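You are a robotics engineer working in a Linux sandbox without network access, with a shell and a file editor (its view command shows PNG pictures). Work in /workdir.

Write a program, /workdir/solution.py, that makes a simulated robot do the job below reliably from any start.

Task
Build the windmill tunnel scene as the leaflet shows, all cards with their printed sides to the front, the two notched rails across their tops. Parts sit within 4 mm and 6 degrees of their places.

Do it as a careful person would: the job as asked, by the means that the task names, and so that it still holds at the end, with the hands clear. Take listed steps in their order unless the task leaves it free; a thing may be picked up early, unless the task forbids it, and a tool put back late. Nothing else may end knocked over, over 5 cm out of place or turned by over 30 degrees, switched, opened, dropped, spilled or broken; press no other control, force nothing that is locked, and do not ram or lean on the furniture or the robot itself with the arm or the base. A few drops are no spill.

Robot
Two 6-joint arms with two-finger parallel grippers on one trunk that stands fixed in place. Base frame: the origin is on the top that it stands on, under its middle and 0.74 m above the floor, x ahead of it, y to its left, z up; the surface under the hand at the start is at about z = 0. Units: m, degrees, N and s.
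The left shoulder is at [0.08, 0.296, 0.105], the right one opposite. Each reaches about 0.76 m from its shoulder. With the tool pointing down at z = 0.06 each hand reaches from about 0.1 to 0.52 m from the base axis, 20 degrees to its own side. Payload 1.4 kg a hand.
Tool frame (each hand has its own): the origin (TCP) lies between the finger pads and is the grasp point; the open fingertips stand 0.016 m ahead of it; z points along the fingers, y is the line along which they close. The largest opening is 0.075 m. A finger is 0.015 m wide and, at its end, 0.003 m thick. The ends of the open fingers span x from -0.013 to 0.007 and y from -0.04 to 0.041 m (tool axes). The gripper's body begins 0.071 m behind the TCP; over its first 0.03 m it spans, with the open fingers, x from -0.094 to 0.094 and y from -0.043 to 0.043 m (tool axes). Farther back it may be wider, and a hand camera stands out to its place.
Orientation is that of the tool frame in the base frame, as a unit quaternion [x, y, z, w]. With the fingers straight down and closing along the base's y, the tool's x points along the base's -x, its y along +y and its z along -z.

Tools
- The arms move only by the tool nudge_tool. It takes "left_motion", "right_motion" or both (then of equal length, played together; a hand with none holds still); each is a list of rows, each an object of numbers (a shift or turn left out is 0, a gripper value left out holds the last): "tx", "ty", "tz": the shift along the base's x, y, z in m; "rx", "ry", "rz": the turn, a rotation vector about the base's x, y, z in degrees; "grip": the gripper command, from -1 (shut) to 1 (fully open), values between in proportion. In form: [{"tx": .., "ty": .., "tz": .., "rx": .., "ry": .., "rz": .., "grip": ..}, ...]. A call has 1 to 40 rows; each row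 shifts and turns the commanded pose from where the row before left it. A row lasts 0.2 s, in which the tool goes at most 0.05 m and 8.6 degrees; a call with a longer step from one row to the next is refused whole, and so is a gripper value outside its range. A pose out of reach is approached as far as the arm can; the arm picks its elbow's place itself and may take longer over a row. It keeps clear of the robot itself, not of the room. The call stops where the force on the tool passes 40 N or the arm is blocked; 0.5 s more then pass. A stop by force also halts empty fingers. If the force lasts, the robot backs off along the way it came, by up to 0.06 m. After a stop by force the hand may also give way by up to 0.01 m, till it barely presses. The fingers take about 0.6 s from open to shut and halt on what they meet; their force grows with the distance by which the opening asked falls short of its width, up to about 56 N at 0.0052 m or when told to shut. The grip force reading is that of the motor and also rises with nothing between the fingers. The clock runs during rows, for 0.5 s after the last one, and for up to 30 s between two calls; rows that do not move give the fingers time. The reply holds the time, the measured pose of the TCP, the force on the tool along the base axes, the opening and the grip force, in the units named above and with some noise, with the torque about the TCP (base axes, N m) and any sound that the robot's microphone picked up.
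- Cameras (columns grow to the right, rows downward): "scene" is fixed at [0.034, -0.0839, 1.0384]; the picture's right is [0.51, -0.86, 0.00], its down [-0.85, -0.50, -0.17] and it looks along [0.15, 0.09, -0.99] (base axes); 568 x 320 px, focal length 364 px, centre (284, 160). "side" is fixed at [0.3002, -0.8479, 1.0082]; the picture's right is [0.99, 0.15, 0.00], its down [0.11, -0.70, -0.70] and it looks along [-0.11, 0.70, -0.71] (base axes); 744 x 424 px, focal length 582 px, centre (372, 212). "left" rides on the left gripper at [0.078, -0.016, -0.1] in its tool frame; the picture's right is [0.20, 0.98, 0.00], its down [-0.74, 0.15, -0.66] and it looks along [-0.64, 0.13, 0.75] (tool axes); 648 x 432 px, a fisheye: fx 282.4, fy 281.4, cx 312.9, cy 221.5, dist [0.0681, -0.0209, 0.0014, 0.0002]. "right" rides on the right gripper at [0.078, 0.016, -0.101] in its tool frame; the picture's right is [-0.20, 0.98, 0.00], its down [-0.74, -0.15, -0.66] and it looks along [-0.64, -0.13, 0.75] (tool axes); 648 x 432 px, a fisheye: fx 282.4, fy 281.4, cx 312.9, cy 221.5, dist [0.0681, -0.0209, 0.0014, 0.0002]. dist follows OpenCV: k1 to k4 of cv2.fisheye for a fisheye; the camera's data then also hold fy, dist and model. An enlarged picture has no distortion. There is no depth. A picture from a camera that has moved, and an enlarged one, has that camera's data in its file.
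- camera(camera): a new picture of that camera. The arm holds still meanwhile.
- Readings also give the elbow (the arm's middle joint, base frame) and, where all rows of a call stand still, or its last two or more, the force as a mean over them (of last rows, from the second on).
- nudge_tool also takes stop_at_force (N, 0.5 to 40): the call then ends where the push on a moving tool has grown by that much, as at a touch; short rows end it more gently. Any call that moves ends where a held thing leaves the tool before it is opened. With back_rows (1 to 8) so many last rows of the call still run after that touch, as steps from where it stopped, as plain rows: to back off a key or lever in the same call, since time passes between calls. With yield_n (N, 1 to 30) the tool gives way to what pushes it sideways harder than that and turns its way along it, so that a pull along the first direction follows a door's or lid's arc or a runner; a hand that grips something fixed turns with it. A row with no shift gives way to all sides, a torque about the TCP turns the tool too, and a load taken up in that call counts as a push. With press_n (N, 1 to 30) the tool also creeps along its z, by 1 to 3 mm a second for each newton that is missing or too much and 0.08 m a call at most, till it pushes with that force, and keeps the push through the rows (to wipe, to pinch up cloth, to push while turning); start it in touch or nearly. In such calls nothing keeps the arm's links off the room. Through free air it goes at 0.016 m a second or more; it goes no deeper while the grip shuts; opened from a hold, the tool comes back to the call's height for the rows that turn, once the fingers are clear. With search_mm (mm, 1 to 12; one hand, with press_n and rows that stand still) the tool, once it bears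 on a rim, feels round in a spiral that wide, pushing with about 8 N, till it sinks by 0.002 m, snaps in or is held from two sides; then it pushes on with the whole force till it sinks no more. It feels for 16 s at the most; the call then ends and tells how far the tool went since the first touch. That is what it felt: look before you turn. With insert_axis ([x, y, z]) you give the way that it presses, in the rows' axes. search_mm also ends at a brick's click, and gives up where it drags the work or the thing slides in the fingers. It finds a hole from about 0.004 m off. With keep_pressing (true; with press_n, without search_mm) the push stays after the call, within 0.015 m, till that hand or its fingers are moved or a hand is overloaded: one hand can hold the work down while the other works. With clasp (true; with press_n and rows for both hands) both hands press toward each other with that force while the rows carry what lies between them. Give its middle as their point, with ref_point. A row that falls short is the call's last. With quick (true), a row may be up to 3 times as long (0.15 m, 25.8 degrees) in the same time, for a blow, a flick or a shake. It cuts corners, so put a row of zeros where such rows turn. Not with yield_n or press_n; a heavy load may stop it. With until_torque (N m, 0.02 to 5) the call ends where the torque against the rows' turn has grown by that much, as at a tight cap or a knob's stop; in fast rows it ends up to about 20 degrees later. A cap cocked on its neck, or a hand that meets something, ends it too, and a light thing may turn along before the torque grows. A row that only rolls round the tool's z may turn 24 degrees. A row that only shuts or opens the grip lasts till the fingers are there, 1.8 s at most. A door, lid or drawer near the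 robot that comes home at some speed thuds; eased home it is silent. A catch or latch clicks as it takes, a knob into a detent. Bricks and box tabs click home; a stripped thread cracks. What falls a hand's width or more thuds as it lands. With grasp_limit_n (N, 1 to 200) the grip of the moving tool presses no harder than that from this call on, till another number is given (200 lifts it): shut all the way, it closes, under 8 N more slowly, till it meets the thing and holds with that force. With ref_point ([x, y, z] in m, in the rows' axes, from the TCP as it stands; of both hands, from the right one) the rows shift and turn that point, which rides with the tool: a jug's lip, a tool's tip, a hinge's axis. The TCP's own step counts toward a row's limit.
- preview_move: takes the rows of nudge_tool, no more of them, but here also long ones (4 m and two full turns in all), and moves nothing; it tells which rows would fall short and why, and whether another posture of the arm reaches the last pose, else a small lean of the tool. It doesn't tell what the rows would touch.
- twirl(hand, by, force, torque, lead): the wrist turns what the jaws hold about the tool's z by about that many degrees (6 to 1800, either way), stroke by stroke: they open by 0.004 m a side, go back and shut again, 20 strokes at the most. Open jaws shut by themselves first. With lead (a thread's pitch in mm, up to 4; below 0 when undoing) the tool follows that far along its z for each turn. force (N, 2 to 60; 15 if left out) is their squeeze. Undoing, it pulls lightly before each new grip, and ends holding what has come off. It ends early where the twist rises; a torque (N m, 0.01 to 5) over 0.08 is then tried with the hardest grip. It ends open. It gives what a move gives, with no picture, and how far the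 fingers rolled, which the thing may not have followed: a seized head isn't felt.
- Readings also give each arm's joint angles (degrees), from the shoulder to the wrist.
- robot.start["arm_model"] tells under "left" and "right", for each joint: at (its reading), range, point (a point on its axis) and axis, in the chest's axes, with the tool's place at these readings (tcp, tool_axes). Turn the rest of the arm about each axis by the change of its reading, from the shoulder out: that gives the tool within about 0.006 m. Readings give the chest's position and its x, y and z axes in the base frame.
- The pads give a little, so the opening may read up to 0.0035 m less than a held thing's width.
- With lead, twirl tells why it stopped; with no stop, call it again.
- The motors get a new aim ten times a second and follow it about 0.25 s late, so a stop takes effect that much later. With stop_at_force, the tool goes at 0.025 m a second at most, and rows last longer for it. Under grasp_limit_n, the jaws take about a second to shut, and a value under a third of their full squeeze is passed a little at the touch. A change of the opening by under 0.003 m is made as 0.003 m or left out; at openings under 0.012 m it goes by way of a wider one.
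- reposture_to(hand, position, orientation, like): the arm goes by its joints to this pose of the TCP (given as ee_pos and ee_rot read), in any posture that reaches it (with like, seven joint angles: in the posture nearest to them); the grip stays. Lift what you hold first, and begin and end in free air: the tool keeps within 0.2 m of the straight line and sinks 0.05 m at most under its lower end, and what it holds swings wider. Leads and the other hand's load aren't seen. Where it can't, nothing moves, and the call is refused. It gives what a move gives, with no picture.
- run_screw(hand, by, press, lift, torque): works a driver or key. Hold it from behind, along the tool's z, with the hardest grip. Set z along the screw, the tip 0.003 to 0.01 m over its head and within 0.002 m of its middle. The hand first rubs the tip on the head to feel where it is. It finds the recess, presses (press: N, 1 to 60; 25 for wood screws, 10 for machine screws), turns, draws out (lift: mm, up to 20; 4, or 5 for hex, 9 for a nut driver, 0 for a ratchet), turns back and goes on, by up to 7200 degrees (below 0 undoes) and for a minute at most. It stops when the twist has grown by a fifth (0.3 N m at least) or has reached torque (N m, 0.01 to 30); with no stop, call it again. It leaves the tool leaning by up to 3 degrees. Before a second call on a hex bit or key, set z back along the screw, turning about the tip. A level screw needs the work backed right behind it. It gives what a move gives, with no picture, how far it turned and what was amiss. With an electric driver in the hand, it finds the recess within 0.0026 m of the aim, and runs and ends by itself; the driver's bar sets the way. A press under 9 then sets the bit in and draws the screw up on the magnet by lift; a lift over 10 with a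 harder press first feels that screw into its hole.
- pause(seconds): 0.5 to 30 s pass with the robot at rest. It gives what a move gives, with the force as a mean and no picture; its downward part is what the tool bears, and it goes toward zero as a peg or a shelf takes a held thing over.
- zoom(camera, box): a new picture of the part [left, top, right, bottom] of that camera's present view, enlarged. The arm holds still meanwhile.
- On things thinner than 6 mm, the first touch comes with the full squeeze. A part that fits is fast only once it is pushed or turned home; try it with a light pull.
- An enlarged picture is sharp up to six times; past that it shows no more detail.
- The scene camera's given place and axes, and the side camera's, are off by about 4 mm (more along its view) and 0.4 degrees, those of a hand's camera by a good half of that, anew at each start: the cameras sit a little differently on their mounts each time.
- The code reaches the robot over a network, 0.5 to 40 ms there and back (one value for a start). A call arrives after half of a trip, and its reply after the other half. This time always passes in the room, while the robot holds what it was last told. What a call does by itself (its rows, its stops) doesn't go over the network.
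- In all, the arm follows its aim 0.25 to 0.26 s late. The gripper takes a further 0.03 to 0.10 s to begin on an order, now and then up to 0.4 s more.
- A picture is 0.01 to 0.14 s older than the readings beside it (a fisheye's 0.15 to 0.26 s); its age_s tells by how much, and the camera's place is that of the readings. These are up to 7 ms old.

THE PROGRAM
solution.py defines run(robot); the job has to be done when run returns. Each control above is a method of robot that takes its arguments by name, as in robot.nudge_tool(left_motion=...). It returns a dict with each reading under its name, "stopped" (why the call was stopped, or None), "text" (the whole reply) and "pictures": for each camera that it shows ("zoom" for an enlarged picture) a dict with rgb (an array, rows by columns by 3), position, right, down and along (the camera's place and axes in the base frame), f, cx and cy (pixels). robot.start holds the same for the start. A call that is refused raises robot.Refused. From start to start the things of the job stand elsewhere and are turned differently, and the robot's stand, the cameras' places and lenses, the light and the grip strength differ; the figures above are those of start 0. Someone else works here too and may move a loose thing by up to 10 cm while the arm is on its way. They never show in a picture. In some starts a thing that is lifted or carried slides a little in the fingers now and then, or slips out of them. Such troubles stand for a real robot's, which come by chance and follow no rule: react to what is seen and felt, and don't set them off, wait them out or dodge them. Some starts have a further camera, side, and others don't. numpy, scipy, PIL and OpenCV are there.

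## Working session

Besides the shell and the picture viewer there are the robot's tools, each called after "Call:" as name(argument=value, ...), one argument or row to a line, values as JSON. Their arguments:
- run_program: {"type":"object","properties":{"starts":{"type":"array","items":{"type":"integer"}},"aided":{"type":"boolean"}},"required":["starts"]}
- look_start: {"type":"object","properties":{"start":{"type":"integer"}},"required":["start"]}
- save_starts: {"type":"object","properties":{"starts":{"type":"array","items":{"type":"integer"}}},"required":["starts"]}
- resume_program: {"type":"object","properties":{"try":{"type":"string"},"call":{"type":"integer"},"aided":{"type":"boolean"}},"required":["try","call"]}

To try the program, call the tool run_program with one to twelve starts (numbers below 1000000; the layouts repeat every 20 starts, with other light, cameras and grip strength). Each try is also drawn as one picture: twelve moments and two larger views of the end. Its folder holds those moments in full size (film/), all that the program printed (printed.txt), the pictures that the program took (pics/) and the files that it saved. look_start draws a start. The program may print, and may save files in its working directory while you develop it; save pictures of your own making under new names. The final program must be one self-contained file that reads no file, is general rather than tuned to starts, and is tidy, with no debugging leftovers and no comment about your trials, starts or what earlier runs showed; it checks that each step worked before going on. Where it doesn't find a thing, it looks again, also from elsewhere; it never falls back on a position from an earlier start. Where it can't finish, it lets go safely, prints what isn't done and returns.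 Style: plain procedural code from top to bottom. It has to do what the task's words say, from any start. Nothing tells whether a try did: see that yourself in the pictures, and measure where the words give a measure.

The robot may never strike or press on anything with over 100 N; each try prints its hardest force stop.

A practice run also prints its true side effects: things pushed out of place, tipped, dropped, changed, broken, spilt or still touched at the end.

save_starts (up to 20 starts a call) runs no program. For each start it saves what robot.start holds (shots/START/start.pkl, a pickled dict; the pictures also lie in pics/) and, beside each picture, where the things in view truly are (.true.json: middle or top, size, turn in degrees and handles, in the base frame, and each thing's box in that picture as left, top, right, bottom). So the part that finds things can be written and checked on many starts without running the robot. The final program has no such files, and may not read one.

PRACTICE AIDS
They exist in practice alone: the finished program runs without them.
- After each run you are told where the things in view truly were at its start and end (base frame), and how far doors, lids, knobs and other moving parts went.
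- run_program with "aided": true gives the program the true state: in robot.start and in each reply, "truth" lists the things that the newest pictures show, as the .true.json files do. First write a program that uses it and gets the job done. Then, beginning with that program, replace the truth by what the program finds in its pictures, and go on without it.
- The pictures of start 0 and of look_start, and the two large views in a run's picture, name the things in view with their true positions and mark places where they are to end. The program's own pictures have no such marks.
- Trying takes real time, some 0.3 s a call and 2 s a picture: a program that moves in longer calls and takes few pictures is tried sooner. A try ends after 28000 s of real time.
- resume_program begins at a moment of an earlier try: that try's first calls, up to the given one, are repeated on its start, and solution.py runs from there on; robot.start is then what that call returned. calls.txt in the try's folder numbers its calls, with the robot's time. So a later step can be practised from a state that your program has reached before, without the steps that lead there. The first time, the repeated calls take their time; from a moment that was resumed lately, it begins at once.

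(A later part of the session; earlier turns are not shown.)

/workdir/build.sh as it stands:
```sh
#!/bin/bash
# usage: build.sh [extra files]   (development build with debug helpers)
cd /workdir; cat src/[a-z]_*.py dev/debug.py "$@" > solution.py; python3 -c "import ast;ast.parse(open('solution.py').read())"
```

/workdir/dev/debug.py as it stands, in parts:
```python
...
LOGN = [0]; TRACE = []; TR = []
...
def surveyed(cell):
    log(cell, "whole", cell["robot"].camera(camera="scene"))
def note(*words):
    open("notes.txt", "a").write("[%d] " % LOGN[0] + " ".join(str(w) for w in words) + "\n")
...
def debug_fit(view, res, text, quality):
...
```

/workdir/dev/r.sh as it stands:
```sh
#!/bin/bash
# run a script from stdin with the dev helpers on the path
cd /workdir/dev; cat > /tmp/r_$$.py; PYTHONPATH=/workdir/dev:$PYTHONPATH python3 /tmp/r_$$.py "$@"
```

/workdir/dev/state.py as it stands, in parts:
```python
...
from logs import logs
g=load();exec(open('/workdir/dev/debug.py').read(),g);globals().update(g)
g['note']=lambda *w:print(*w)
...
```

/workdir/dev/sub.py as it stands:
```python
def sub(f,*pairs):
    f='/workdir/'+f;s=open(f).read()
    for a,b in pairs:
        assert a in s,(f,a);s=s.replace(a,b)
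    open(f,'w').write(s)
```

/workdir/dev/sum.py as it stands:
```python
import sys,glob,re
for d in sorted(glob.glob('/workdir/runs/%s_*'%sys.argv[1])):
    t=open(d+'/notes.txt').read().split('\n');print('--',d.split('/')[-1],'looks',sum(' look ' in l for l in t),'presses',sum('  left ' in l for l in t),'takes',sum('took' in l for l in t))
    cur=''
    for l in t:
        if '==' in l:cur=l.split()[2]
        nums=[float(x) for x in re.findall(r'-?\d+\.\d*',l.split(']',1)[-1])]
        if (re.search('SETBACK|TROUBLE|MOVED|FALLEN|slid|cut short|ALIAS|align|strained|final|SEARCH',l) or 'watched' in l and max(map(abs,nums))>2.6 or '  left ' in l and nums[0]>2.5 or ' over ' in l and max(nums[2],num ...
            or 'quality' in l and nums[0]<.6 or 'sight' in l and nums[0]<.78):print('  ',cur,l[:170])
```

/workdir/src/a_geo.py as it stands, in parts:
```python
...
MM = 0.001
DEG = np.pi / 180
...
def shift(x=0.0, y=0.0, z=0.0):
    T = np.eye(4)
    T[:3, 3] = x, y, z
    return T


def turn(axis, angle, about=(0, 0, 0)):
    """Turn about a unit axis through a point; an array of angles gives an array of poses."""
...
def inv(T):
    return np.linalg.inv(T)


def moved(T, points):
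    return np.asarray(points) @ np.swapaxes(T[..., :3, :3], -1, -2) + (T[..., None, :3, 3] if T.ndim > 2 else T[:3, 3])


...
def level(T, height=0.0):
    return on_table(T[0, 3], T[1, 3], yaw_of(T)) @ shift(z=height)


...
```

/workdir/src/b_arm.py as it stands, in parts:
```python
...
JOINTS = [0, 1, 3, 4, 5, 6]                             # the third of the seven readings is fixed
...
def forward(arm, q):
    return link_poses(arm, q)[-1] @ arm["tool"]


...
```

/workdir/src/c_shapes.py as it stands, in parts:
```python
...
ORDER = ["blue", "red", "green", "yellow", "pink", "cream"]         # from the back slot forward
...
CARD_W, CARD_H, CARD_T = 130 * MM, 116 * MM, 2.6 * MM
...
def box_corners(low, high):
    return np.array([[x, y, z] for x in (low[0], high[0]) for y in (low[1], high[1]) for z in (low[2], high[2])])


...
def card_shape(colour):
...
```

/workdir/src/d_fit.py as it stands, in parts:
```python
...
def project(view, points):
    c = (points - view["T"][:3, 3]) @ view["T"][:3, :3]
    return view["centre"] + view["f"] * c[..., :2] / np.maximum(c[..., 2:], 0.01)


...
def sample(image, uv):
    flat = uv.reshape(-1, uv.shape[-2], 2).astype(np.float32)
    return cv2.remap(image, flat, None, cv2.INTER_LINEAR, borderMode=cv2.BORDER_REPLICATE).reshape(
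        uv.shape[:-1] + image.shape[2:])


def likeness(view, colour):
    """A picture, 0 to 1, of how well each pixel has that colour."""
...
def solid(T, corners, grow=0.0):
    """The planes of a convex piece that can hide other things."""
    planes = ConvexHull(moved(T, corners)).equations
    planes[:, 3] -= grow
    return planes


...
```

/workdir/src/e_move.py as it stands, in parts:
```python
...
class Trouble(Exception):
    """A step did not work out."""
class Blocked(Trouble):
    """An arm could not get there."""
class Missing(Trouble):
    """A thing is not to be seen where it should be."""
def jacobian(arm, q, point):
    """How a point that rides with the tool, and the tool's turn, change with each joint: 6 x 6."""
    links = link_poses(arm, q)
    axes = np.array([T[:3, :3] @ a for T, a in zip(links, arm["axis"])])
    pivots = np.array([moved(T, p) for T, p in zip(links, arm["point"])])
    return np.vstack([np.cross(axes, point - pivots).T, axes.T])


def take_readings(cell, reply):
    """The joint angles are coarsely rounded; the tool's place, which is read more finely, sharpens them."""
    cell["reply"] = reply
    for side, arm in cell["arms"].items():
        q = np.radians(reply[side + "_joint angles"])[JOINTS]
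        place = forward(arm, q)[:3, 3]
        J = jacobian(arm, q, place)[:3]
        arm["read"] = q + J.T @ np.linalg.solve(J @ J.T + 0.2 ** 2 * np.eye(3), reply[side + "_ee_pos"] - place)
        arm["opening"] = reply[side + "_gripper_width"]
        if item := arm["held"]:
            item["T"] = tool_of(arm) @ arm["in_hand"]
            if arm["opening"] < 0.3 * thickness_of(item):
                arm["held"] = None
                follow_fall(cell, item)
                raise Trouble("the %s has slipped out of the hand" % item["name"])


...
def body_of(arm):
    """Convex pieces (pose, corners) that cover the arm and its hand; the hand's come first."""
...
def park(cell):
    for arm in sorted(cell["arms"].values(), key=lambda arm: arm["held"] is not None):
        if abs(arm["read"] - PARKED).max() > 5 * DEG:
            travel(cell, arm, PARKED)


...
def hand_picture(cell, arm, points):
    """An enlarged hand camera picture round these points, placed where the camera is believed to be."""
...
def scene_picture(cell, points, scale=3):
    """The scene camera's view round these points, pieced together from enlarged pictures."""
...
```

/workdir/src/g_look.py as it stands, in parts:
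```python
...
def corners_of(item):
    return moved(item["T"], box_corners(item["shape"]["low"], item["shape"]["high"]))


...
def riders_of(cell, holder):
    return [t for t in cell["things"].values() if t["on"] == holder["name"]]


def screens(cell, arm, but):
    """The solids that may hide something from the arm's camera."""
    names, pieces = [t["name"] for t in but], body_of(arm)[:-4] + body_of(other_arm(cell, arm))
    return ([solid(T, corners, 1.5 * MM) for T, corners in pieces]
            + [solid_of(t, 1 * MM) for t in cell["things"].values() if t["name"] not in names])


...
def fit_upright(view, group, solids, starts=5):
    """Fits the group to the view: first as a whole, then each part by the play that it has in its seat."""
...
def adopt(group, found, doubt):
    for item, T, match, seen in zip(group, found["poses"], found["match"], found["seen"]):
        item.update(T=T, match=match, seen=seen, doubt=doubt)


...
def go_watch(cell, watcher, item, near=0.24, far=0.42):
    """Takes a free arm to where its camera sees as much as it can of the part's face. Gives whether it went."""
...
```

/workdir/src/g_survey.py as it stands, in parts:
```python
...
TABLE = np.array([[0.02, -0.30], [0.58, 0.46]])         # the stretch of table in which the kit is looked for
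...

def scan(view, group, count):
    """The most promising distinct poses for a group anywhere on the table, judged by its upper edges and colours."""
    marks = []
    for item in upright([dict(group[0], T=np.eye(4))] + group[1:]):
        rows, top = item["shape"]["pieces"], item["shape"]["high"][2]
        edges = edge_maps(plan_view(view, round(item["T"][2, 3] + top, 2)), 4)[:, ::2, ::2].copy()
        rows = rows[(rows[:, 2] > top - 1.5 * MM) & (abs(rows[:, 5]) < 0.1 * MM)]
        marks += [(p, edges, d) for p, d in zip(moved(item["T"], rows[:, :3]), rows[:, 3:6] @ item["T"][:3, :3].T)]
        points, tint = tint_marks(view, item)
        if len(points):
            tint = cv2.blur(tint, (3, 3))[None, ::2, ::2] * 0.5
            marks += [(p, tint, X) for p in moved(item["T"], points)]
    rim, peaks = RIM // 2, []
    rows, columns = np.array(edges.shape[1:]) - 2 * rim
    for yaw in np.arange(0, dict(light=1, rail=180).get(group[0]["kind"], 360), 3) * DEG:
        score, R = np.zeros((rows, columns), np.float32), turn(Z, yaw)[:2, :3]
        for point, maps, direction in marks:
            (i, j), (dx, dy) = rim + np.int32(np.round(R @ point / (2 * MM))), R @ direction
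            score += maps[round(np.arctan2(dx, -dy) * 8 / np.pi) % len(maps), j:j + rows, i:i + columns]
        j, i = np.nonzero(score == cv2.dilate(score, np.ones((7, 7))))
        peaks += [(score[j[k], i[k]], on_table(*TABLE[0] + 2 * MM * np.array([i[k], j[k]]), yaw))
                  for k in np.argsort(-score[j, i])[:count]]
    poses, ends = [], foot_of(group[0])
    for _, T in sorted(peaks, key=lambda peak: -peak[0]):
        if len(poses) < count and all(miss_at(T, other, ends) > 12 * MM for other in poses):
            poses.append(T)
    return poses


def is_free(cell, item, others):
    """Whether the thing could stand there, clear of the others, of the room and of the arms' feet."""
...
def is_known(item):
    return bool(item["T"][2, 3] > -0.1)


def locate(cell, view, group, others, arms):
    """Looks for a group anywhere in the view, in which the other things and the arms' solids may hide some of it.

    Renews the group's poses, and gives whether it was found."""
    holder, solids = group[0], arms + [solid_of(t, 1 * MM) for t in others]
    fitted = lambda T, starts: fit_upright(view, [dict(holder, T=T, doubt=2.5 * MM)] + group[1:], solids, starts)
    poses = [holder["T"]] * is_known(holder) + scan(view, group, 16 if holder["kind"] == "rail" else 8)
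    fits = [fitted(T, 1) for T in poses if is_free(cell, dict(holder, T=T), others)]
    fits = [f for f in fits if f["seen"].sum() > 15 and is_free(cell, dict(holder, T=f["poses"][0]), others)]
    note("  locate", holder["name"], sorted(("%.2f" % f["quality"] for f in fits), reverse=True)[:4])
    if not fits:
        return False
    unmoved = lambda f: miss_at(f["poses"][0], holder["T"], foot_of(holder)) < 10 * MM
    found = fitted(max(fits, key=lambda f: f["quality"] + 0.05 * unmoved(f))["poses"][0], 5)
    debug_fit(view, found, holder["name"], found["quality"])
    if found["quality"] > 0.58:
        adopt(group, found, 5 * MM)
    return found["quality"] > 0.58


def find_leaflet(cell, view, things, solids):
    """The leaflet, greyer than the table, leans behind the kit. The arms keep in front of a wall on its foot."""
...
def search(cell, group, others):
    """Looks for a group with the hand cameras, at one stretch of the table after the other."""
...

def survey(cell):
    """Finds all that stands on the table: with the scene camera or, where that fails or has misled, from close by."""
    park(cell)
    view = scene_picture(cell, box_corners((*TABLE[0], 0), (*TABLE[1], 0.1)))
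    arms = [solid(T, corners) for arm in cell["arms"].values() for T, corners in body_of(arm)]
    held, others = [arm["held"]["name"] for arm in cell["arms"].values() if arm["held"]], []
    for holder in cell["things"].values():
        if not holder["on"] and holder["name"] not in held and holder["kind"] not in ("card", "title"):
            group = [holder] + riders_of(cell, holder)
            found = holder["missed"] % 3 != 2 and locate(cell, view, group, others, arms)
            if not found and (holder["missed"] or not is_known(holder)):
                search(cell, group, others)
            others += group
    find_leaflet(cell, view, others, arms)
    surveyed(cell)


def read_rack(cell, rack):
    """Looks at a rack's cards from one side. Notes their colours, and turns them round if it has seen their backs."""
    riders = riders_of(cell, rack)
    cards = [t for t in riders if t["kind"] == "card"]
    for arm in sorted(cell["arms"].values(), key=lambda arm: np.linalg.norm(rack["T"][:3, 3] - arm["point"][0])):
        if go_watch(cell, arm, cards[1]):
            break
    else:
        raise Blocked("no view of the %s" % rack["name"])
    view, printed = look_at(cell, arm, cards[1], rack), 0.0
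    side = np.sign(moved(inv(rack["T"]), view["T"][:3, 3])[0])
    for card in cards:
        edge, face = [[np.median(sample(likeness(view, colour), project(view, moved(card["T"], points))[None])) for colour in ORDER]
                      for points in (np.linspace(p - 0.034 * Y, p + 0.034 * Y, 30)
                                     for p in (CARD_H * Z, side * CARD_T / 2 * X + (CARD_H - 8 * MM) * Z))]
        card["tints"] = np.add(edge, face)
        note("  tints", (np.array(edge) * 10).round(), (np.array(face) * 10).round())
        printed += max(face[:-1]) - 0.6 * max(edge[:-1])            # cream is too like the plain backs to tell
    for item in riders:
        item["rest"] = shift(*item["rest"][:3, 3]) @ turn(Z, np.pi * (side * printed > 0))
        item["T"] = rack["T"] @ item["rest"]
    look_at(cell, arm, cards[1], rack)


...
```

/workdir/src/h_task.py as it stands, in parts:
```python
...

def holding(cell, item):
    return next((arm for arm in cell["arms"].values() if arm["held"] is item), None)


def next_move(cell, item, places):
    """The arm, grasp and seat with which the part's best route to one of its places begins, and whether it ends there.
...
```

View /workdir/dev/m.png

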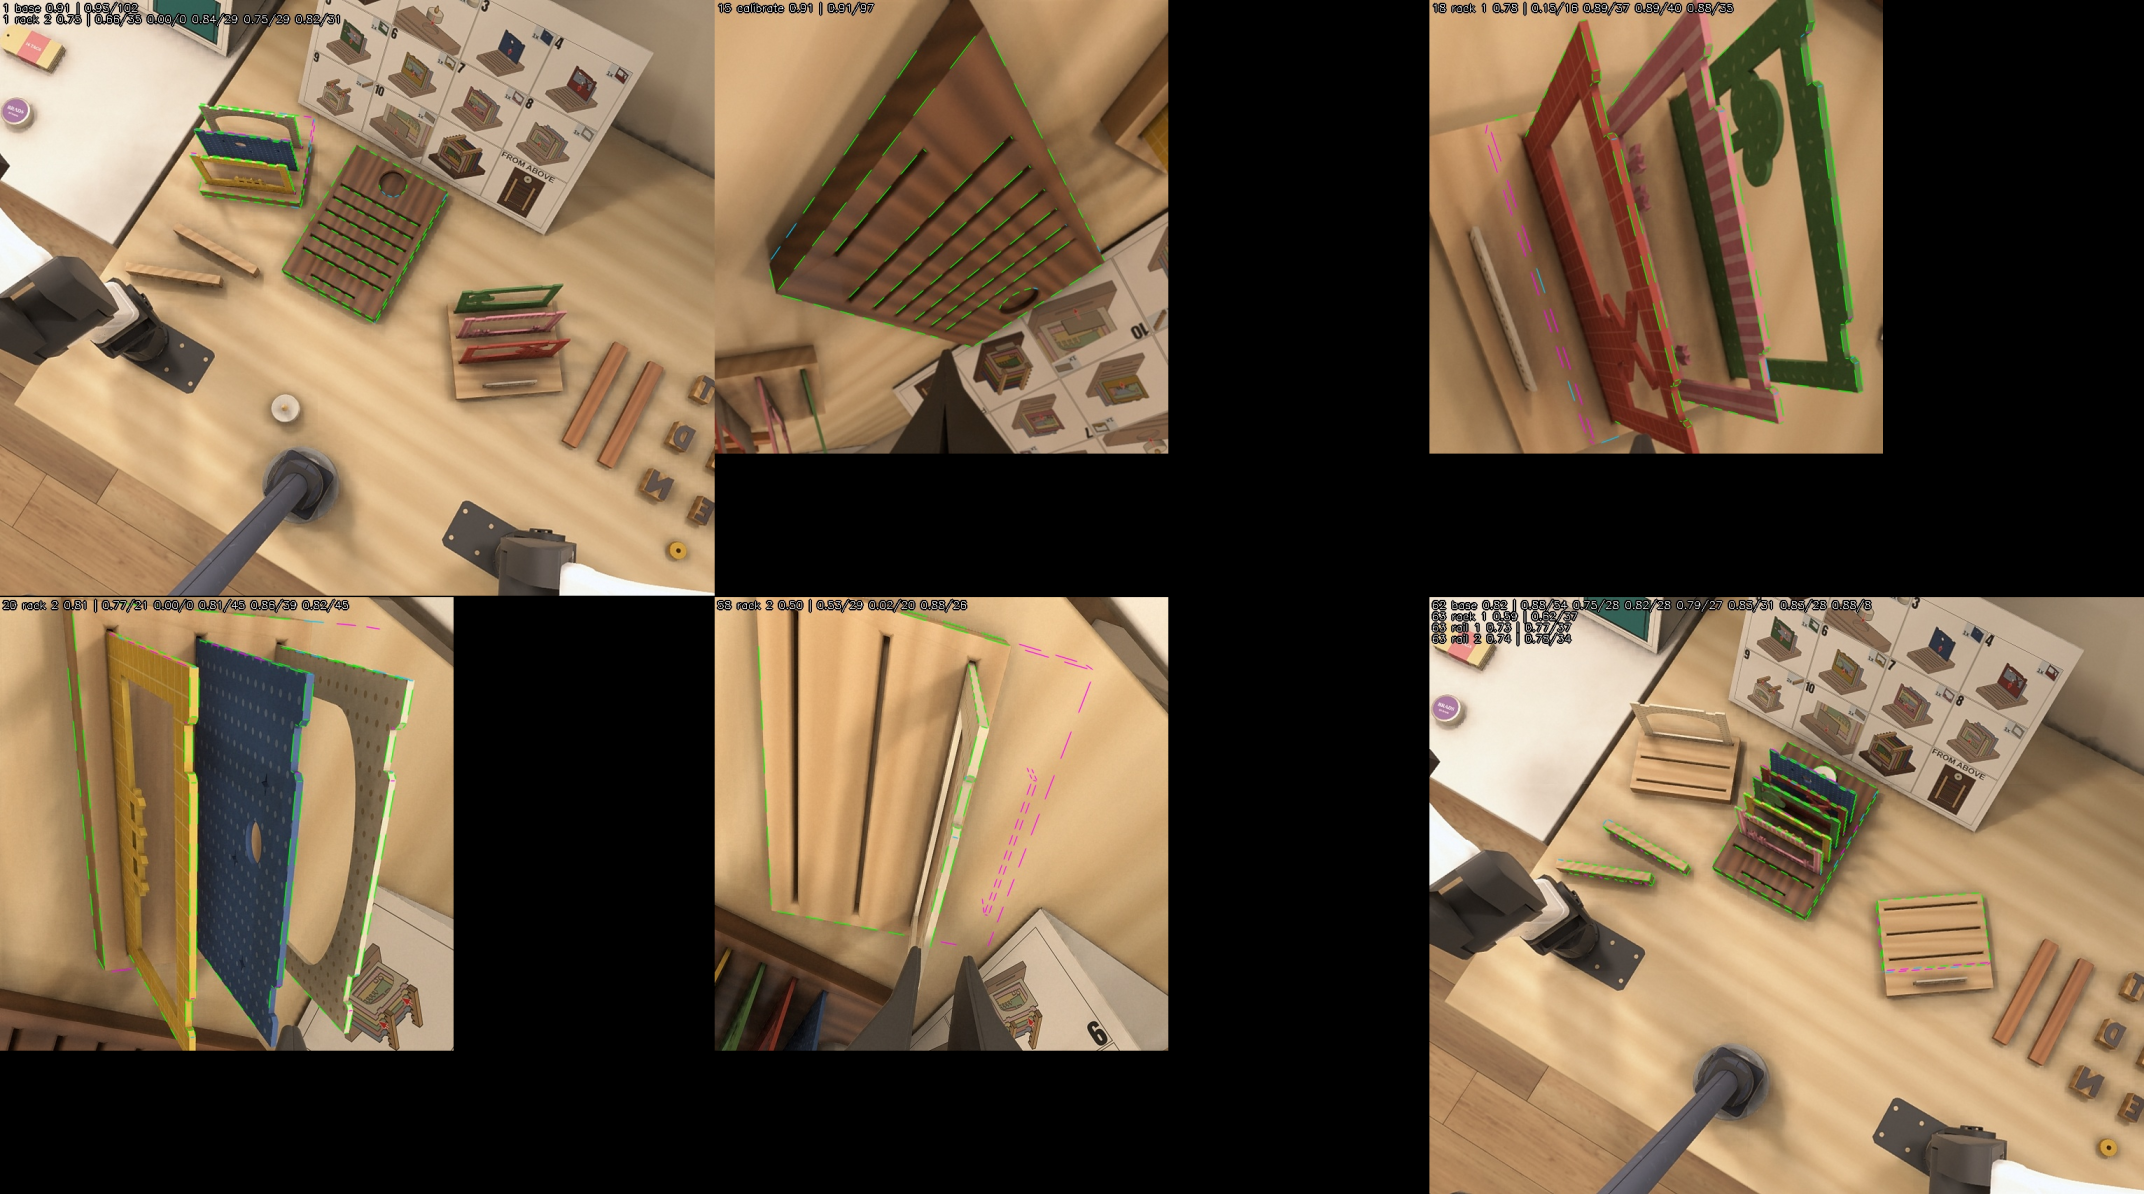

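```bash
cd /workdir && dev/r.sh <<'E'
from sub import sub
s=open('/workdir/src/g_survey.py').read()
a=s.index('def survey(cell)')
s=s[:a]+'''def survey(cell):
    """Finds all that stands on the table: with the scene camera or, where that fails or has misled, from close by."""
    park(cell)
    view = scene_picture(cell, box_corners((*TABLE[0], 0), (*TABLE[1], 0.1)))
    arms = [solid(T, corners) for arm in cell["arms"].values() for T, corners in body_of(arm)]
    groups = [group_of(cell, t) for t in cell["things"].values()
              if not t["on"] and not holding(cell, t) and t["kind"] not in ("card", "title")]
    sure = [is_known(group[0]) and not group[0]["missed"] for group in groups]
    for i, group in enumerate(groups):
        others = [t for j, other in enumerate(groups) if j != i and sure[j] for t in other]
        found = group[0]["missed"] % 3 != 2 and locate(cell, view, group, others, arms)
        if not found and not sure[i]:
            search(cell, group, others)
        sure[i] = True
    find_leaflet(cell, view, sum(groups, []), arms)
    surveyed(cell)


def view_rack(cell, group):
    """A hand camera's view of a full rack from one side: the pose under its middle card, the view, and what may hide it."""
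    card = group[-2]
    for arm in sorted(cell["arms"].values(), key=lambda arm: np.linalg.norm(card["T"][:3, 3] - arm["point"][0])):
        if go_watch(cell, arm, card):
            middle = level(card["T"])
            view = hand_picture(cell, arm, np.vstack([corners_of(t) for t in group[-3:]]
                                                     + [moved(middle, box_corners((-0.09, -0.075, 0), (0.09, 0.075, 0)))]))
            solids = screens(cell, arm, group)
            park(cell)
            return middle, view, solids
    raise Blocked("no view of the %s" % group[0]["name"])


def read_cards(group, view):
    """Notes the colours of a rack's cards, and turns all that stands in it round if its print faces the other way."""
    side, printed = np.sign(moved(inv(group[-2]["T"]), view["T"][:3, 3])[0]), 0.0
    for card in group[-3:]:
        lines = [project(view, moved(card["T"], np.linspace(p - 0.034 * Y, p + 0.034 * Y, 30)))[None]
                 for p in (CARD_H * Z, side * CARD_T / 2 * X + (CARD_H - 8 * MM) * Z)]
        edge, face = [[np.median(sample(likeness(view, colour), uv)) for colour in ORDER] for uv in lines]
        card["tints"] = np.add(edge, face)
        note("  tints", (np.array(edge) * 10).round(), (np.array(face) * 10).round())
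        printed += max(face[:-1]) - 0.6 * max(edge[:-1])            # cream is too like the plain backs to tell
    flip = turn(Z, np.pi * (side * printed > 0))
    for item in group[1:]:
        item.update(T=item["T"] @ flip, rest=item["rest"] @ flip)


def name_cards(cell):
    """Tells from close by which rack is the long one with the title card, and by their colours which card is which."""
    things = cell["things"]
    groups = [group_of(cell, things[name]) for name in ("rack 2", "rack 1")]
    sights = [view_rack(cell, group) for group in groups]

    def fitted(group, middle, view, solids, yaws):
        poses = [middle @ turn(Z, yaw) @ shift(-group[-2]["rest"][0, 3]) for yaw in yaws]
        return dict(max((fit_upright(view, [dict(group[0], T=T)] + group[1:], solids) for T in poses), key=evidence), view=view)

    evidence = lambda found: (found["match"] - 0.45) @ found["seen"]
    options = [[fitted(groups[0], *a, (0, np.pi)), fitted(groups[1], *b, (0,))] for a, b in (sights, sights[::-1])]
    note("  racks", [["%.0f %.2f" % (evidence(f), f["quality"]) for f in o] for o in options])
    for group, found in zip(groups, max(options, key=lambda option: sum(map(evidence, option)))):
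        debug_fit(found["view"], found, group[0]["name"], found["quality"])
        adopt(group, found, 2.5 * MM)
        group[0]["missed"] = 0 if found["quality"] > 0.65 else group[0]["missed"] + 1
        read_cards(group, found["view"])
    if any(group[0]["missed"] for group in groups):
        raise Missing("a rack isn't where it was")
    cards = groups[0][-3:] + groups[1][-3:]
    colours = linear_sum_assignment([card["tints"] for card in cards], maximize=True)[1]
    if any(card["tints"][i] < 0.5 for card, i in zip(cards, colours) if ORDER[i] != "cream"):
        raise Trouble("the cards' colours aren't plain")
    for card, i in zip(cards, colours):
        card.update(name=ORDER[i], shape=card_shape(ORDER[i]))
    cell["things"] = {t["name"]: t for t in things.values()}
'''
open('/workdir/src/g_survey.py','w').write(s)
sub('src/g_survey.py',
('def scan(view, group, count):\n    """The most promising distinct poses for a group anywhere on the table, judged by its upper edges and colours."""',
 'def scan(view, group, count, possible):\n    """The most promising distinct, possible poses for a group on the table, judged by its upper edges and colours."""'),
("for k in np.argsort(-score[j, i])[:count]]","for k in np.argsort(-score[j, i])[:3 * count]]"),
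("for other in poses):\n            poses.append(T)","for other in poses) and possible(T):\n            poses.append(T)"),
('''    poses = [holder["T"]] * is_known(holder) + scan(view, group, 16 if holder["kind"] == "rail" else 8)
    fits = [fitted(T, 1) for T in poses if is_free(cell, dict(holder, T=T), others)]
    fits = [f for f in fits if f["seen"].sum() > 15 and is_free(cell, dict(holder, T=f["poses"][0]), others)]
''','''    possible = lambda T: is_free(cell, dict(holder, T=T), others)
    poses = [holder["T"]] * is_known(holder) + scan(view, group, 16 if holder["kind"] == "rail" else 8, possible)
    fits = [f for f in (fitted(T, 1) for T in poses) if f["seen"].sum() > 15 and possible(f["poses"][0])]
'''))
sub('src/g_look.py',('''def screens(''','''def group_of(cell, holder):
    return [holder] + riders_of(cell, holder)


def holding(cell, item):
    return next((arm for arm in cell["arms"].values() if arm["held"] is item), None)


def screens('''),('group = [holder] + riders_of(cell, holder)\n        found','group = group_of(cell, holder)\n        found'))
sub('src/h_task.py',('''def holding(cell, item):
    return next((arm for arm in cell["arms"].values() if arm["held"] is item), None)


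''',''))
sub('dev/sum.py',("final|","final|racks|"))
E
./build.sh && python3 dev/t31.py '020*'; python3 dev/t31.py '01[67]*'
```

```text
40:1 D [-351.8 -106.4] -1 | be 0.93 0,-0 | r2 0.66 199,-159 | r1 0.53 245,34 | lt 0.70 277,0 | r1 0.84 216,90 | r2 0.83 280,-69 [] leaf ['0.130'] 6s
44:1 be 0.96 0,0 | r2 0.82 0,-0 | r1 0.79 6,-1 | lt 0.71 2,0 | r1 0.89 3,-1 | r2 0.74 4,0 [] leaf ['0.498'] 7s
47:1 be 0.96 0,0 | r2 0.89 1,0 | r1 0.76 4,0 | lt 0.74 1,0 | r1 0.90 1,0 ['rail 2'] leaf ['0.481'] 6s
53:1 be 0.93 0,0 | r2 0.86 2,-1 | r1 0.78 6,-1 | lt 0.84 1,0 | r1 0.94 1,-0 | r2 0.76 1,-1 [] leaf ['0.534'] 6s
21:1 be 0.95 0,-0 | r2 0.86 1,-1 | r1 0.84 6,-0 | lt 0.86 3,0 | r1 0.89 2,-0 | r2 0.84 1,-1 [] leaf ['0.485'] 7s
22:1 be 0.93 0,-0 | r2 0.89 2,0 | r1 0.79 4,0 | lt 0.78 1,0 | r1 0.87 1,0 | r2 0.77 2,0 [] leaf ['0.525'] 6s
24:1 be 0.94 0,0 | r2 0.85 1,0 | r1 0.74 5,-1 | lt 0.76 1,0 | r1 0.78 1,-0 ['rail 2'] leaf ['0.495'] 6s
25:1 be 0.91 0,-0 | r2 0.92 3,-0 | r1 0.83 3,1 | lt 0.78 1,0 | r1 0.85 1,1 | r2 0.79 1,1 [] leaf ['0.467'] 7s
26:1 be 0.95 0,-0 | r2 0.89 2,0 | r1 0.84 4,-0 | lt 0.80 0,0 | r1 0.88 0,0 | r2 0.83 1,0 [] leaf ['0.470'] 7s
27:1 be 0.95 0,-0 | r2 0.88 1,0 | r1 0.84 4,-0 | lt 0.79 1,0 | r1 0.81 1,0 | r2 0.65 1,0 [] leaf ['0.479'] 7s
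28:1 be 0.89 0,-0 | r2 0.84 2,-0 | r1 0.86 6,-1 | lt 0.75 2,0 | r1 0.93 2,-1 | r2 0.82 3,-1 [] leaf ['0.514'] 7s
29:1 be 0.91 0,0 | r2 0.88 3,1 | r1 0.78 3,0 | lt 0.90 2,0 | r1 0.93 2,1 | r2 0.87 1,1 [] leaf ['0.520'] 6s
30:1 be 0.93 0,0 | r2 0.88 1,0 | r1 0.84 3,-0 | lt 0.82 1,0 | r1 0.86 0,1 | r2 0.85 1,1 [] leaf ['0.531'] 7s
31:1 be 0.92 0,0 | r2 0.77 1,-0 | r1 0.82 3,-0 | lt 0.84 1,0 | r1 0.89 1,0 | r2 0.75 2,-0 [] leaf ['0.476'] 7s
33:1 be 0.94 0,-0 | r2 0.84 3,-1 | r1 0.77 6,-1 | lt 0.80 2,0 | r1 0.84 3,-0 | r2 0.82 2,-1 [] leaf ['0.536'] 6s
37:1 be 0.93 0,0 | r2 0.72 1,1 | r1 0.86 2,1 | lt 0.77 1,0 | r1 0.89 1,-0 | r2 0.87 2,-0 [] leaf ['0.535'] 7s
```

```bash
cd /workdir && sed -n '/== red/,/== green/p' runs/020_start53/notes.txt | grep -v quality | cut -c1-170;  grep "^\[3[3-9]\]\|^\[4[0-5]\]" runs/020_start53/trace.txt | cut -c1-260
```

```text
[31] == red right merit -4.3 0.0 base [22.  0.] [ 0.   0.6 -0.8] [ 0.  0. 98.]
[32]   found red 0.80 [0.1 0.2 1. ]
[32] took red opening 1.8
[32]   watch seen 0.96 facing 0.88 [ 61.4 -53.4 131.6  45.6 123.3  47.2]
[34]   watched [[0.1, 0.7, -0.8], [-0.1, 0.7, -0.5]]
[34]   look [[0.2, -3.5, 13.8], [-0.3, -3.5, 12.7]]
[35]   look [[-1.1, -0.9, -0.5], [-1.0, -0.9, -1.3]]
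[35]   left 12.0
[37]   watched [[0.1, 0.5, 0.1], [0.1, 0.5, 0.5]]
[37]   look [[-0.2, 0.0, 5.6], [-0.3, 0.0, 6.1]]
[37] strained
[38]   look [[3.1, 1.8, 7.1], [3.4, 1.8, 8.3]]
[39]   look [[0.7, 0.3, -0.2], [0.6, 0.3, -0.4]]
[39]   left 13.5
[41]   watched [[-0.1, -0.1, 1.7], [-0.1, -0.1, 1.7]]
[41]   look [[-0.1, -1.5, 1.8], [-0.3, -1.5, 2.1]]
[42]   look [[-1.6, -0.9, 1.8], [-1.9, -0.9, 1.3]]
[43]   look [[0.4, 0.8, 3.6], [0.3, 0.8, 3.7]]
[43]   left 13.6
[45]   watched [[0.4, 0.9, 0.2], [0.2, 0.9, 0.3]]
[45]   look [[-0.4, -1.9, 3.2], [-0.0, -1.9, 2.7]]
[46]   look [[-1.6, 0.7, -1.8], [-1.6, 0.7, -2.2]]
[47]   look [[0.5, 1.6, 2.3], [0.2, 1.6, 2.8]]
[48]   look [[-2.1, -1.6, 0.9], [-2.2, -1.6, 0.7]]
[49]   look [[1.1, -0.7, 0.5], [1.6, -0.7, 0.3]]
[49]   left 0.2
[50]   set red match 0.72 [ 0.2 -0.1  0. ] [-0.  0.  0.]
[51]   over [[0.0, 0.3, 0.6], [0.1, 0.3, 1.0]] [ 0.1  0.1 -0.1]
[51] == green right merit -3.8 0.0 base [0. 0.] [ 0.   0.4 -0.9] [  0. -15.  98.]
[34] steer 4 | -4.7,0.0,-12.9 -4.8,-3.4,-9.6 2.3,1.7,-1.5 0.8,0.4,-3.3 -2.1,-1.7,-2.4 -0.9,1.2,-2.4 -2.9,-2.8,-0.3 2.8,0.6,4.7 -0.1,0.4,-1.0
[35] press 0.0126788252334572 | -11.3,0.5,-17.7 -16.4,-2.5,-21.4 -12.0,0.5,-17.4 -9.0,0.1,-14.9 -9.4,0.1,-13.8 -9.6,-0.8,-12.4 -8.8,-1.3,-11.9 -8.5,-1.2,-11.3 -8.6,-1.0,-10.9 -9.5,0.1,-10.4 -11.4,-0.5,-12.5
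[35] steer 3 | 3.5,0.5,8.8 4.1,1.3,8.4 1.5,0.7,3.3 -0.4,0.8,-0.7
[37] steer 2 | -3.4,0.2,-4.8 -0.2,1.0,-3.0 -1.0,0.3,-2.9
[38] steer 3 | -5.9,-3.2,-5.3 -5.6,-3.3,-5.2 1.5,0.3,0.6 -3.1,-1.3,-2.4 2.4,-0.7,0.8 -2.5,-0.1,-1.5 0.1,-1.0,0.3 -0.2,0.1,1.2
[39] press 0.011392584766877538 | -12.7,-1.2,-17.6 -10.1,-0.4,-17.4 -9.4,-1.7,-13.2 -9.7,-1.6,-13.0 -9.4,-1.5,-13.0 -10.0,-0.3,-11.9 -9.2,-1.2,-12.7 -9.2,-1.0,-12.4 -9.0,-1.9,-13.2
[39] steer 3 | 5.9,-0.8,8.2 4.5,0.8,8.6 3.9,0.7,6.5 -1.0,0.7,-0.5
[41] steer 1 | 0.1,0.2,-2.5 1.4,1.8,-0.7 -2.0,-0.9,-3.0 1.5,-1.0,1.7 0.7,0.3,-0.2
[42] steer 1 | -0.1,1.8,-1.8 -0.3,-0.3,-2.3
[43] press 0.012426728942295072 | -16.6,-0.6,-19.7 -17.2,-1.9,-18.4 -12.6,0.2,-14.7 -12.0,0.9,-14.6 -11.6,0.7,-14.6 -12.0,0.0,-14.4 -10.9,-0.8,-13.4 -10.4,-0.8,-11.9 -11.0,0.0,-11.4 -10.2,-1.0,-11.9 -11.8,0.0,-11.6
[43] steer 3 | 3.0,1.1,9.7 3.5,1.0,7.8 5.6,1.3,9.5 3.4,0.0,3.1 -1.3,-1.0,-1.4 0.7,1.0,-0.9
[45] steer 1 | -0.2,0.2,-3.5 0.8,-1.5,1.0 -1.8,-0.9,0.0 1.0,0.5,-1.5 -2.1,-0.5,-1.2 1.7,0.7,1.3 -1.9,-0.5,-1.9 -1.9,-0.8,-2.0 3.3,2.4,1.7
```

```bash
cd /workdir && dev/r.sh <<'E'
from sub import sub
sub('src/e_move.py',('''        take_readings(cell, reply)
        if cut_short:
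            return False
''','''        log_play(arm, reply, len(rows), pace, cut_short)
        take_readings(cell, reply)
        if cut_short:
            return False
'''))
open('/workdir/dev/debug.py','a').write('''def log_play(arm, reply, rows, pace, cut):
    s = arm["side"]; q = np.radians(reply[s + "_joint angles"])[JOINTS]; place = forward(arm, q)[:3, 3]; J = jacobian(arm, q, place)[:3]
    q = q + J.T @ np.linalg.solve(J @ J.T + 0.2 ** 2 * np.eye(3), reply[s + "_ee_pos"] - place)
    open("play.txt", "a").write(" ".join("%.3f" % v for v in [LOGN[0], s == "left", rows, pace, bool(cut), bool(arm["held"]), *arm["command"] / DEG, *q / DEG, *reply[s + "_contact_force"]]) + "\\n")
''')
E
./build.sh
```

```text
(no output)
```

Call:
run_program(
  starts=[40,53,41,42,43,45],
  aided=true,
)

```text
start 40: the program ran to its end; ended at 788 s after 671 calls; force stops 0; side effects: none; picture: runs/021_start40/film.png
truly, at the start (base frame, m): slotted base middle [0.353, 0.106, 0.012], turned -89.0 degrees; cream arch card middle [0.392, 0.311, 0.063], turned -67.0 degrees; pink tulip card middle [0.32, -0.136, 0.063], turned -56.0 degrees; yellow fence card middle [0.325, 0.284, 0.063], turned -67.0 degrees; green tree card middle [0.35, -0.116, 0.063], turned -56.0 degrees; red windmill card middle [0.291, -0.157, 0.063], turned -56.0 degrees; blue sky card middle [0.358, 0.298, 0.063], turned -67.0 degrees; white title card middle [0.26, -0.178, 0.023], turned -56.0 degrees; battery tea light middle [0.077, 0.074, 0.018], turned -74.0 degrees; notched top rail middle [0.161, 0.311, 0.012], turned 22.0 degrees; notched top rail middle [0.222, 0.279, 0.012], turned 1.0 degrees; card rack middle [0.36, 0.298, 0.01], turned -67.0 degrees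; spacing stick middle [0.31, -0.29, 0.007], turned 0.0 degrees; spacing stick middle [0.31, -0.345, 0.007], turned 0.0 degrees; letter t block middle [0.39, -0.417, 0.012], turned -90.0 degrees; letter d block middle [0.315, -0.417, 0.012], turned -90.0 degrees
truly, at the end (base frame, m): slotted base middle [0.353, 0.106, 0.012], turned -89.0 degrees; cream arch card middle [0.287, 0.105, 0.066], turned -89.0 degrees; pink tulip card middle [0.309, 0.105, 0.066], turned -89.0 degrees; yellow fence card middle [0.331, 0.105, 0.066], turned -89.0 degrees; green tree card middle [0.353, 0.106, 0.066], turned -89.0 degrees; red windmill card middle [0.375, 0.106, 0.066], turned -89.0 degrees; blue sky card middle [0.397, 0.106, 0.066], turned -89.0 degrees; white title card middle [0.258, 0.104, 0.026], turned -89.0 degrees; battery tea light middle [0.435, 0.107, 0.033], turned -174.0 degrees; notched top rail middle [0.343, 0.06, 0.121], turned -89.0 degrees; notched top rail middle [0.341, 0.15, 0.121], turned 91.0 degrees; thumb nut middle [0.177, -0.48, 0.006], turned 90.0 degrees; red clamp bar middle [0.188, -0.63, 0.005], turned -90.0 degrees; letter e block middle [0.24, -0.485, 0.012], turned -90.0 degrees; brad tin middle [0.255, 0.655, 0.008], turned -80.0 degrees; letter n block middle [0.24, -0.417, 0.012], turned -90.0 degrees
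truly, parts that move: teal mailer right inner wall turns from 90 (shut) to 0 (open) degrees: -0 at the start, -0 to -0 on the way, -0 at the end
The scene is built.

start 53: the program ran to its end; ended at 843 s after 751 calls; force stops 0; side effects: none; picture: runs/021_start53/film.png
truly, at the start (base frame, m): slotted base middle [0.375, 0.1, 0.012], turned -84.0 degrees; cream arch card middle [0.474, 0.314, 0.063], turned -89.0 degrees; pink tulip card middle [0.446, -0.128, 0.063], turned -108.0 degrees; yellow fence card middle [0.402, 0.313, 0.063], turned -89.0 degrees; green tree card middle [0.48, -0.14, 0.063], turned -108.0 degrees; red windmill card middle [0.412, -0.117, 0.063], turned -108.0 degrees; blue sky card middle [0.438, 0.313, 0.063], turned -89.0 degrees; white title card middle [0.376, -0.105, 0.023], turned -108.0 degrees; battery tea light middle [0.146, 0.068, 0.018], turned -102.0 degrees; notched top rail middle [0.187, 0.29, 0.012], turned -36.0 degrees; notched top rail middle [0.295, 0.295, 0.012], turned -5.0 degrees; spacing stick middle [0.36, -0.29, 0.007], turned 0.0 degrees; spacing stick middle [0.36, -0.345, 0.007], turned 0.0 degrees; letter d block middle [0.365, -0.417, 0.012], turned -90.0 degrees; letter t block middle [0.44, -0.417, 0.012], turned -90.0 degrees; card rack middle [0.439, 0.313, 0.01], turned -89.0 degrees
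truly, at the end (base frame, m): slotted base middle [0.375, 0.101, 0.012], turned -84.0 degrees; cream arch card middle [0.309, 0.093, 0.066], turned -83.0 degrees; pink tulip card middle [0.331, 0.095, 0.066], turned -84.0 degrees; yellow fence card middle [0.353, 0.098, 0.066], turned -84.0 degrees; green tree card middle [0.375, 0.1, 0.066], turned -84.0 degrees; red windmill card middle [0.397, 0.103, 0.066], turned -84.0 degrees; blue sky card middle [0.419, 0.105, 0.066], turned -84.0 degrees; white title card middle [0.281, 0.089, 0.026], turned -84.0 degrees; battery tea light middle [0.456, 0.11, 0.033], turned -136.0 degrees; notched top rail middle [0.359, 0.143, 0.121], turned -84.0 degrees; notched top rail middle [0.37, 0.054, 0.121], turned -84.0 degrees; thumb nut middle [0.227, -0.48, 0.006], turned 90.0 degrees; red clamp bar middle [0.238, -0.63, 0.005], turned -90.0 degrees; letter e block middle [0.29, -0.485, 0.012], turned -90.0 degrees; brad tin middle [0.305, 0.655, 0.008], turned -80.0 degrees; letter n block middle [0.29, -0.417, 0.012], turned -90.0 degrees
The scene is built.

start 41: the program ran to its end; ended at 771 s after 673 calls; force stops 0; side effects: none; picture: runs/021_start41/film.png
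truly, at the start (base frame, m): slotted base middle [0.325, 0.128, 0.012], turned -94.0 degrees; cream arch card middle [0.416, 0.345, 0.063], turned -107.0 degrees; pink tulip card middle [0.395, -0.088, 0.063], turned -101.0 degrees; yellow fence card middle [0.347, 0.366, 0.063], turned -107.0 degrees; green tree card middle [0.43, -0.095, 0.063], turned -101.0 degrees; red windmill card middle [0.359, -0.081, 0.063], turned -101.0 degrees; blue sky card middle [0.381, 0.356, 0.063], turned -107.0 degrees; white title card middle [0.322, -0.074, 0.023], turned -101.0 degrees; battery tea light middle [0.086, 0.083, 0.018], turned -95.0 degrees; notched top rail middle [0.165, 0.32, 0.012], turned -16.0 degrees; notched top rail middle [0.262, 0.303, 0.012], turned 172.0 degrees; letter t block middle [0.39, -0.367, 0.012], turned -90.0 degrees; spacing stick middle [0.31, -0.295, 0.007], turned 0.0 degrees; spacing stick middle [0.31, -0.24, 0.007], turned 0.0 degrees; letter d block middle [0.315, -0.367, 0.012], turned -90.0 degrees; letter a block middle [0.39, -0.435, 0.012], turned -90.0 degrees
truly, at the end (base frame, m): slotted base middle [0.325, 0.128, 0.012], turned -94.0 degrees; cream arch card middle [0.259, 0.132, 0.066], turned -94.0 degrees; pink tulip card middle [0.281, 0.131, 0.066], turned -94.0 degrees; yellow fence card middle [0.303, 0.129, 0.066], turned -94.0 degrees; green tree card middle [0.325, 0.128, 0.066], turned -94.0 degrees; red windmill card middle [0.347, 0.127, 0.066], turned -94.0 degrees; blue sky card middle [0.369, 0.124, 0.066], turned -94.0 degrees; white title card middle [0.23, 0.134, 0.026], turned -93.0 degrees; battery tea light middle [0.406, 0.123, 0.033], turned 161.0 degrees; notched top rail middle [0.311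, 0.083, 0.121], turned -94.0 degrees; notched top rail middle [0.317, 0.173, 0.121], turned -94.0 degrees; red clamp bar middle [0.188, -0.58, 0.005], turned -90.0 degrees; letter e block middle [0.24, -0.435, 0.012], turned -90.0 degrees; type chase middle [0.325, -0.58, 0.013], turned -90.0 degrees; leaf block middle [0.315, -0.435, 0.012], turned -90.0 degrees; letter n block middle [0.24, -0.367, 0.012], turned -90.0 degrees
The scene is built.

start 42: the program ran to its end; ended at 795 s after 688 calls; force stops 0; side effects: none; picture: runs/021_start42/film.png
truly, at the start (base frame, m): slotted base middle [0.382, 0.072, 0.012], turned -89.0 degrees; cream arch card middle [0.422, 0.277, 0.063], turned -87.0 degrees; pink tulip card middle [0.363, -0.132, 0.063], turned -103.0 degrees; yellow fence card middle [0.35, 0.273, 0.063], turned -87.0 degrees; green tree card middle [0.398, -0.14, 0.063], turned -103.0 degrees; red windmill card middle [0.328, -0.124, 0.063], turned -103.0 degrees; blue sky card middle [0.386, 0.275, 0.063], turned -87.0 degrees; white title card middle [0.291, -0.116, 0.023], turned -103.0 degrees; battery tea light middle [0.176, -0.065, 0.018], turned -136.0 degrees; notched top rail middle [0.194, 0.3, 0.012], turned 32.0 degrees; notched top rail middle [0.288, 0.28, 0.012], turned 178.0 degrees; card rack middle [0.388, 0.275, 0.01], turned -87.0 degrees; spacing stick middle [0.36, -0.29, 0.007], turned 0.0 degrees; spacing stick middle [0.36, -0.345, 0.007], turned 0.0 degrees; letter d block middle [0.365, -0.417, 0.012], turned -90.0 degrees; letter t block middle [0.44, -0.417, 0.012], turned -90.0 degrees
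truly, at the end (base frame, m): slotted base middle [0.32, 0.116, 0.012], turned -95.0 degrees; cream arch card middle [0.254, 0.122, 0.066], turned -95.0 degrees; pink tulip card middle [0.276, 0.12, 0.066], turned -95.0 degrees; yellow fence card middle [0.298, 0.118, 0.066], turned -95.0 degrees; green tree card middle [0.32, 0.117, 0.066], turned -95.0 degrees; red windmill card middle [0.342, 0.115, 0.066], turned -95.0 degrees; blue sky card middle [0.364, 0.112, 0.066], turned -95.0 degrees; white title card middle [0.226, 0.125, 0.026], turned -95.0 degrees; battery tea light middle [0.401, 0.109, 0.033], turned 79.0 degrees; notched top rail middle [0.306, 0.073, 0.121], turned 85.0 degrees; notched top rail middle [0.313, 0.162, 0.121], turned -95.0 degrees; red clamp bar middle [0.238, -0.63, 0.005], turned -90.0 degrees; thumb nut middle [0.227, -0.48, 0.006], turned 90.0 degrees; letter e block middle [0.29, -0.485, 0.012], turned -90.0 degrees; brad tin middle [0.305, 0.655, 0.008], turned -80.0 degrees; letter n block middle [0.29, -0.417, 0.012], turned -90.0 degrees
Setback: the base isn't where it was
The scene is built.

start 43: the program ran to its end; ended at 833 s after 764 calls; force stops 0; side effects: none; picture: runs/021_start43/film.png
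truly, at the start (base frame, m): slotted base middle [0.221, 0.113, 0.012], turned -87.0 degrees; cream arch card middle [0.45, 0.279, 0.063], turned -96.0 degrees; pink tulip card middle [0.41, -0.121, 0.063], turned -100.0 degrees; yellow fence card middle [0.379, 0.286, 0.063], turned -96.0 degrees; green tree card middle [0.446, -0.127, 0.063], turned -100.0 degrees; red windmill card middle [0.375, -0.115, 0.063], turned -100.0 degrees; blue sky card middle [0.414, 0.283, 0.063], turned -96.0 degrees; white title card middle [0.337, -0.108, 0.023], turned -100.0 degrees; battery tea light middle [0.204, -0.025, 0.018], turned -104.0 degrees; notched top rail middle [0.186, 0.285, 0.012], turned -8.0 degrees; notched top rail middle [0.274, 0.294, 0.012], turned 9.0 degrees; spacing stick middle [0.36, -0.29, 0.007], turned 0.0 degrees; spacing stick middle [0.36, -0.345, 0.007], turned 0.0 degrees; card rack middle [0.416, 0.283, 0.01], turned -96.0 degrees; letter d block middle [0.365, -0.417, 0.012], turned -90.0 degrees; letter t block middle [0.44, -0.417, 0.012], turned -90.0 degrees
truly, at the end (base frame, m): slotted base middle [0.221, 0.113, 0.012], turned -87.0 degrees; cream arch card middle [0.155, 0.11, 0.066], turned -87.0 degrees; pink tulip card middle [0.177, 0.11, 0.066], turned -87.0 degrees; yellow fence card middle [0.199, 0.112, 0.066], turned -87.0 degrees; green tree card middle [0.221, 0.112, 0.066], turned -87.0 degrees; red windmill card middle [0.243, 0.114, 0.066], turned -87.0 degrees; blue sky card middle [0.265, 0.115, 0.066], turned -87.0 degrees; white title card middle [0.126, 0.115, 0.034], turned -87.0 degrees; battery tea light middle [0.302, 0.117, 0.033], turned 118.0 degrees; notched top rail middle [0.213, 0.067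, 0.121], turned 93.0 degrees; notched top rail middle [0.208, 0.157, 0.121], turned 93.0 degrees; thumb nut middle [0.227, -0.48, 0.006], turned 90.0 degrees; red clamp bar middle [0.238, -0.63, 0.005], turned -90.0 degrees; letter e block middle [0.29, -0.485, 0.012], turned -90.0 degrees; brad tin middle [0.305, 0.655, 0.008], turned -80.0 degrees; letter n block middle [0.29, -0.417, 0.012], turned -90.0 degrees
The scene is built.

start 45: the program ran to its end; ended at 762 s after 664 calls; force stops 0; side effects: none; picture: runs/021_start45/film.png
truly, at the start (base frame, m): slotted base middle [0.31, 0.044, 0.012], turned -80.0 degrees; cream arch card middle [0.42, 0.244, 0.063], turned -91.0 degrees; pink tulip card middle [0.335, -0.151, 0.063], turned -84.0 degrees; yellow fence card middle [0.344, 0.245, 0.063], turned -91.0 degrees; green tree card middle [0.371, -0.148, 0.063], turned -84.0 degrees; red windmill card middle [0.299, -0.155, 0.063], turned -84.0 degrees; blue sky card middle [0.38, 0.244, 0.063], turned -91.0 degrees; white title card middle [0.262, -0.158, 0.023], turned -84.0 degrees; battery tea light middle [0.102, -0.01, 0.018], turned -165.0 degrees; notched top rail middle [0.185, 0.259, 0.012], turned 7.0 degrees; notched top rail middle [0.236, 0.221, 0.012], turned -5.0 degrees; card rack middle [0.382, 0.244, 0.01], turned -91.0 degrees; spacing stick middle [0.31, -0.34, 0.007], turned 0.0 degrees; spacing stick middle [0.31, -0.395, 0.007], turned 0.0 degrees; card rack middle [0.316, -0.153, 0.01], turned -84.0 degrees; letter t block middle [0.39, -0.467, 0.012], turned -90.0 degrees
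truly, at the end (base frame, m): slotted base middle [0.31, 0.044, 0.012], turned -80.0 degrees; cream arch card middle [0.245, 0.033, 0.066], turned -80.0 degrees; pink tulip card middle [0.266, 0.037, 0.066], turned -80.0 degrees; yellow fence card middle [0.288, 0.041, 0.066], turned -80.0 degrees; green tree card middle [0.31, 0.044, 0.066], turned -80.0 degrees; red windmill card middle [0.332, 0.048, 0.066], turned -80.0 degrees; blue sky card middle [0.353, 0.052, 0.066], turned -80.0 degrees; white title card middle [0.216, 0.028, 0.026], turned -80.0 degrees; battery tea light middle [0.389, 0.058, 0.033], turned 2.0 degrees; notched top rail middle [0.307, -0.001, 0.121], turned -80.0 degrees; notched top rail middle [0.291, 0.087, 0.121], turned 100.0 degrees; thumb nut middle [0.177, -0.53, 0.006], turned 90.0 degrees; letter e block middle [0.24, -0.535, 0.012], turned -90.0 degrees; letter n block middle [0.24, -0.467, 0.012], turned -90.0 degrees; brad tin middle [0.255, 0.605, 0.008], turned -80.0 degrees; leaf block middle [0.315, -0.535, 0.012], turned -90.0 degrees
The scene is built.
```

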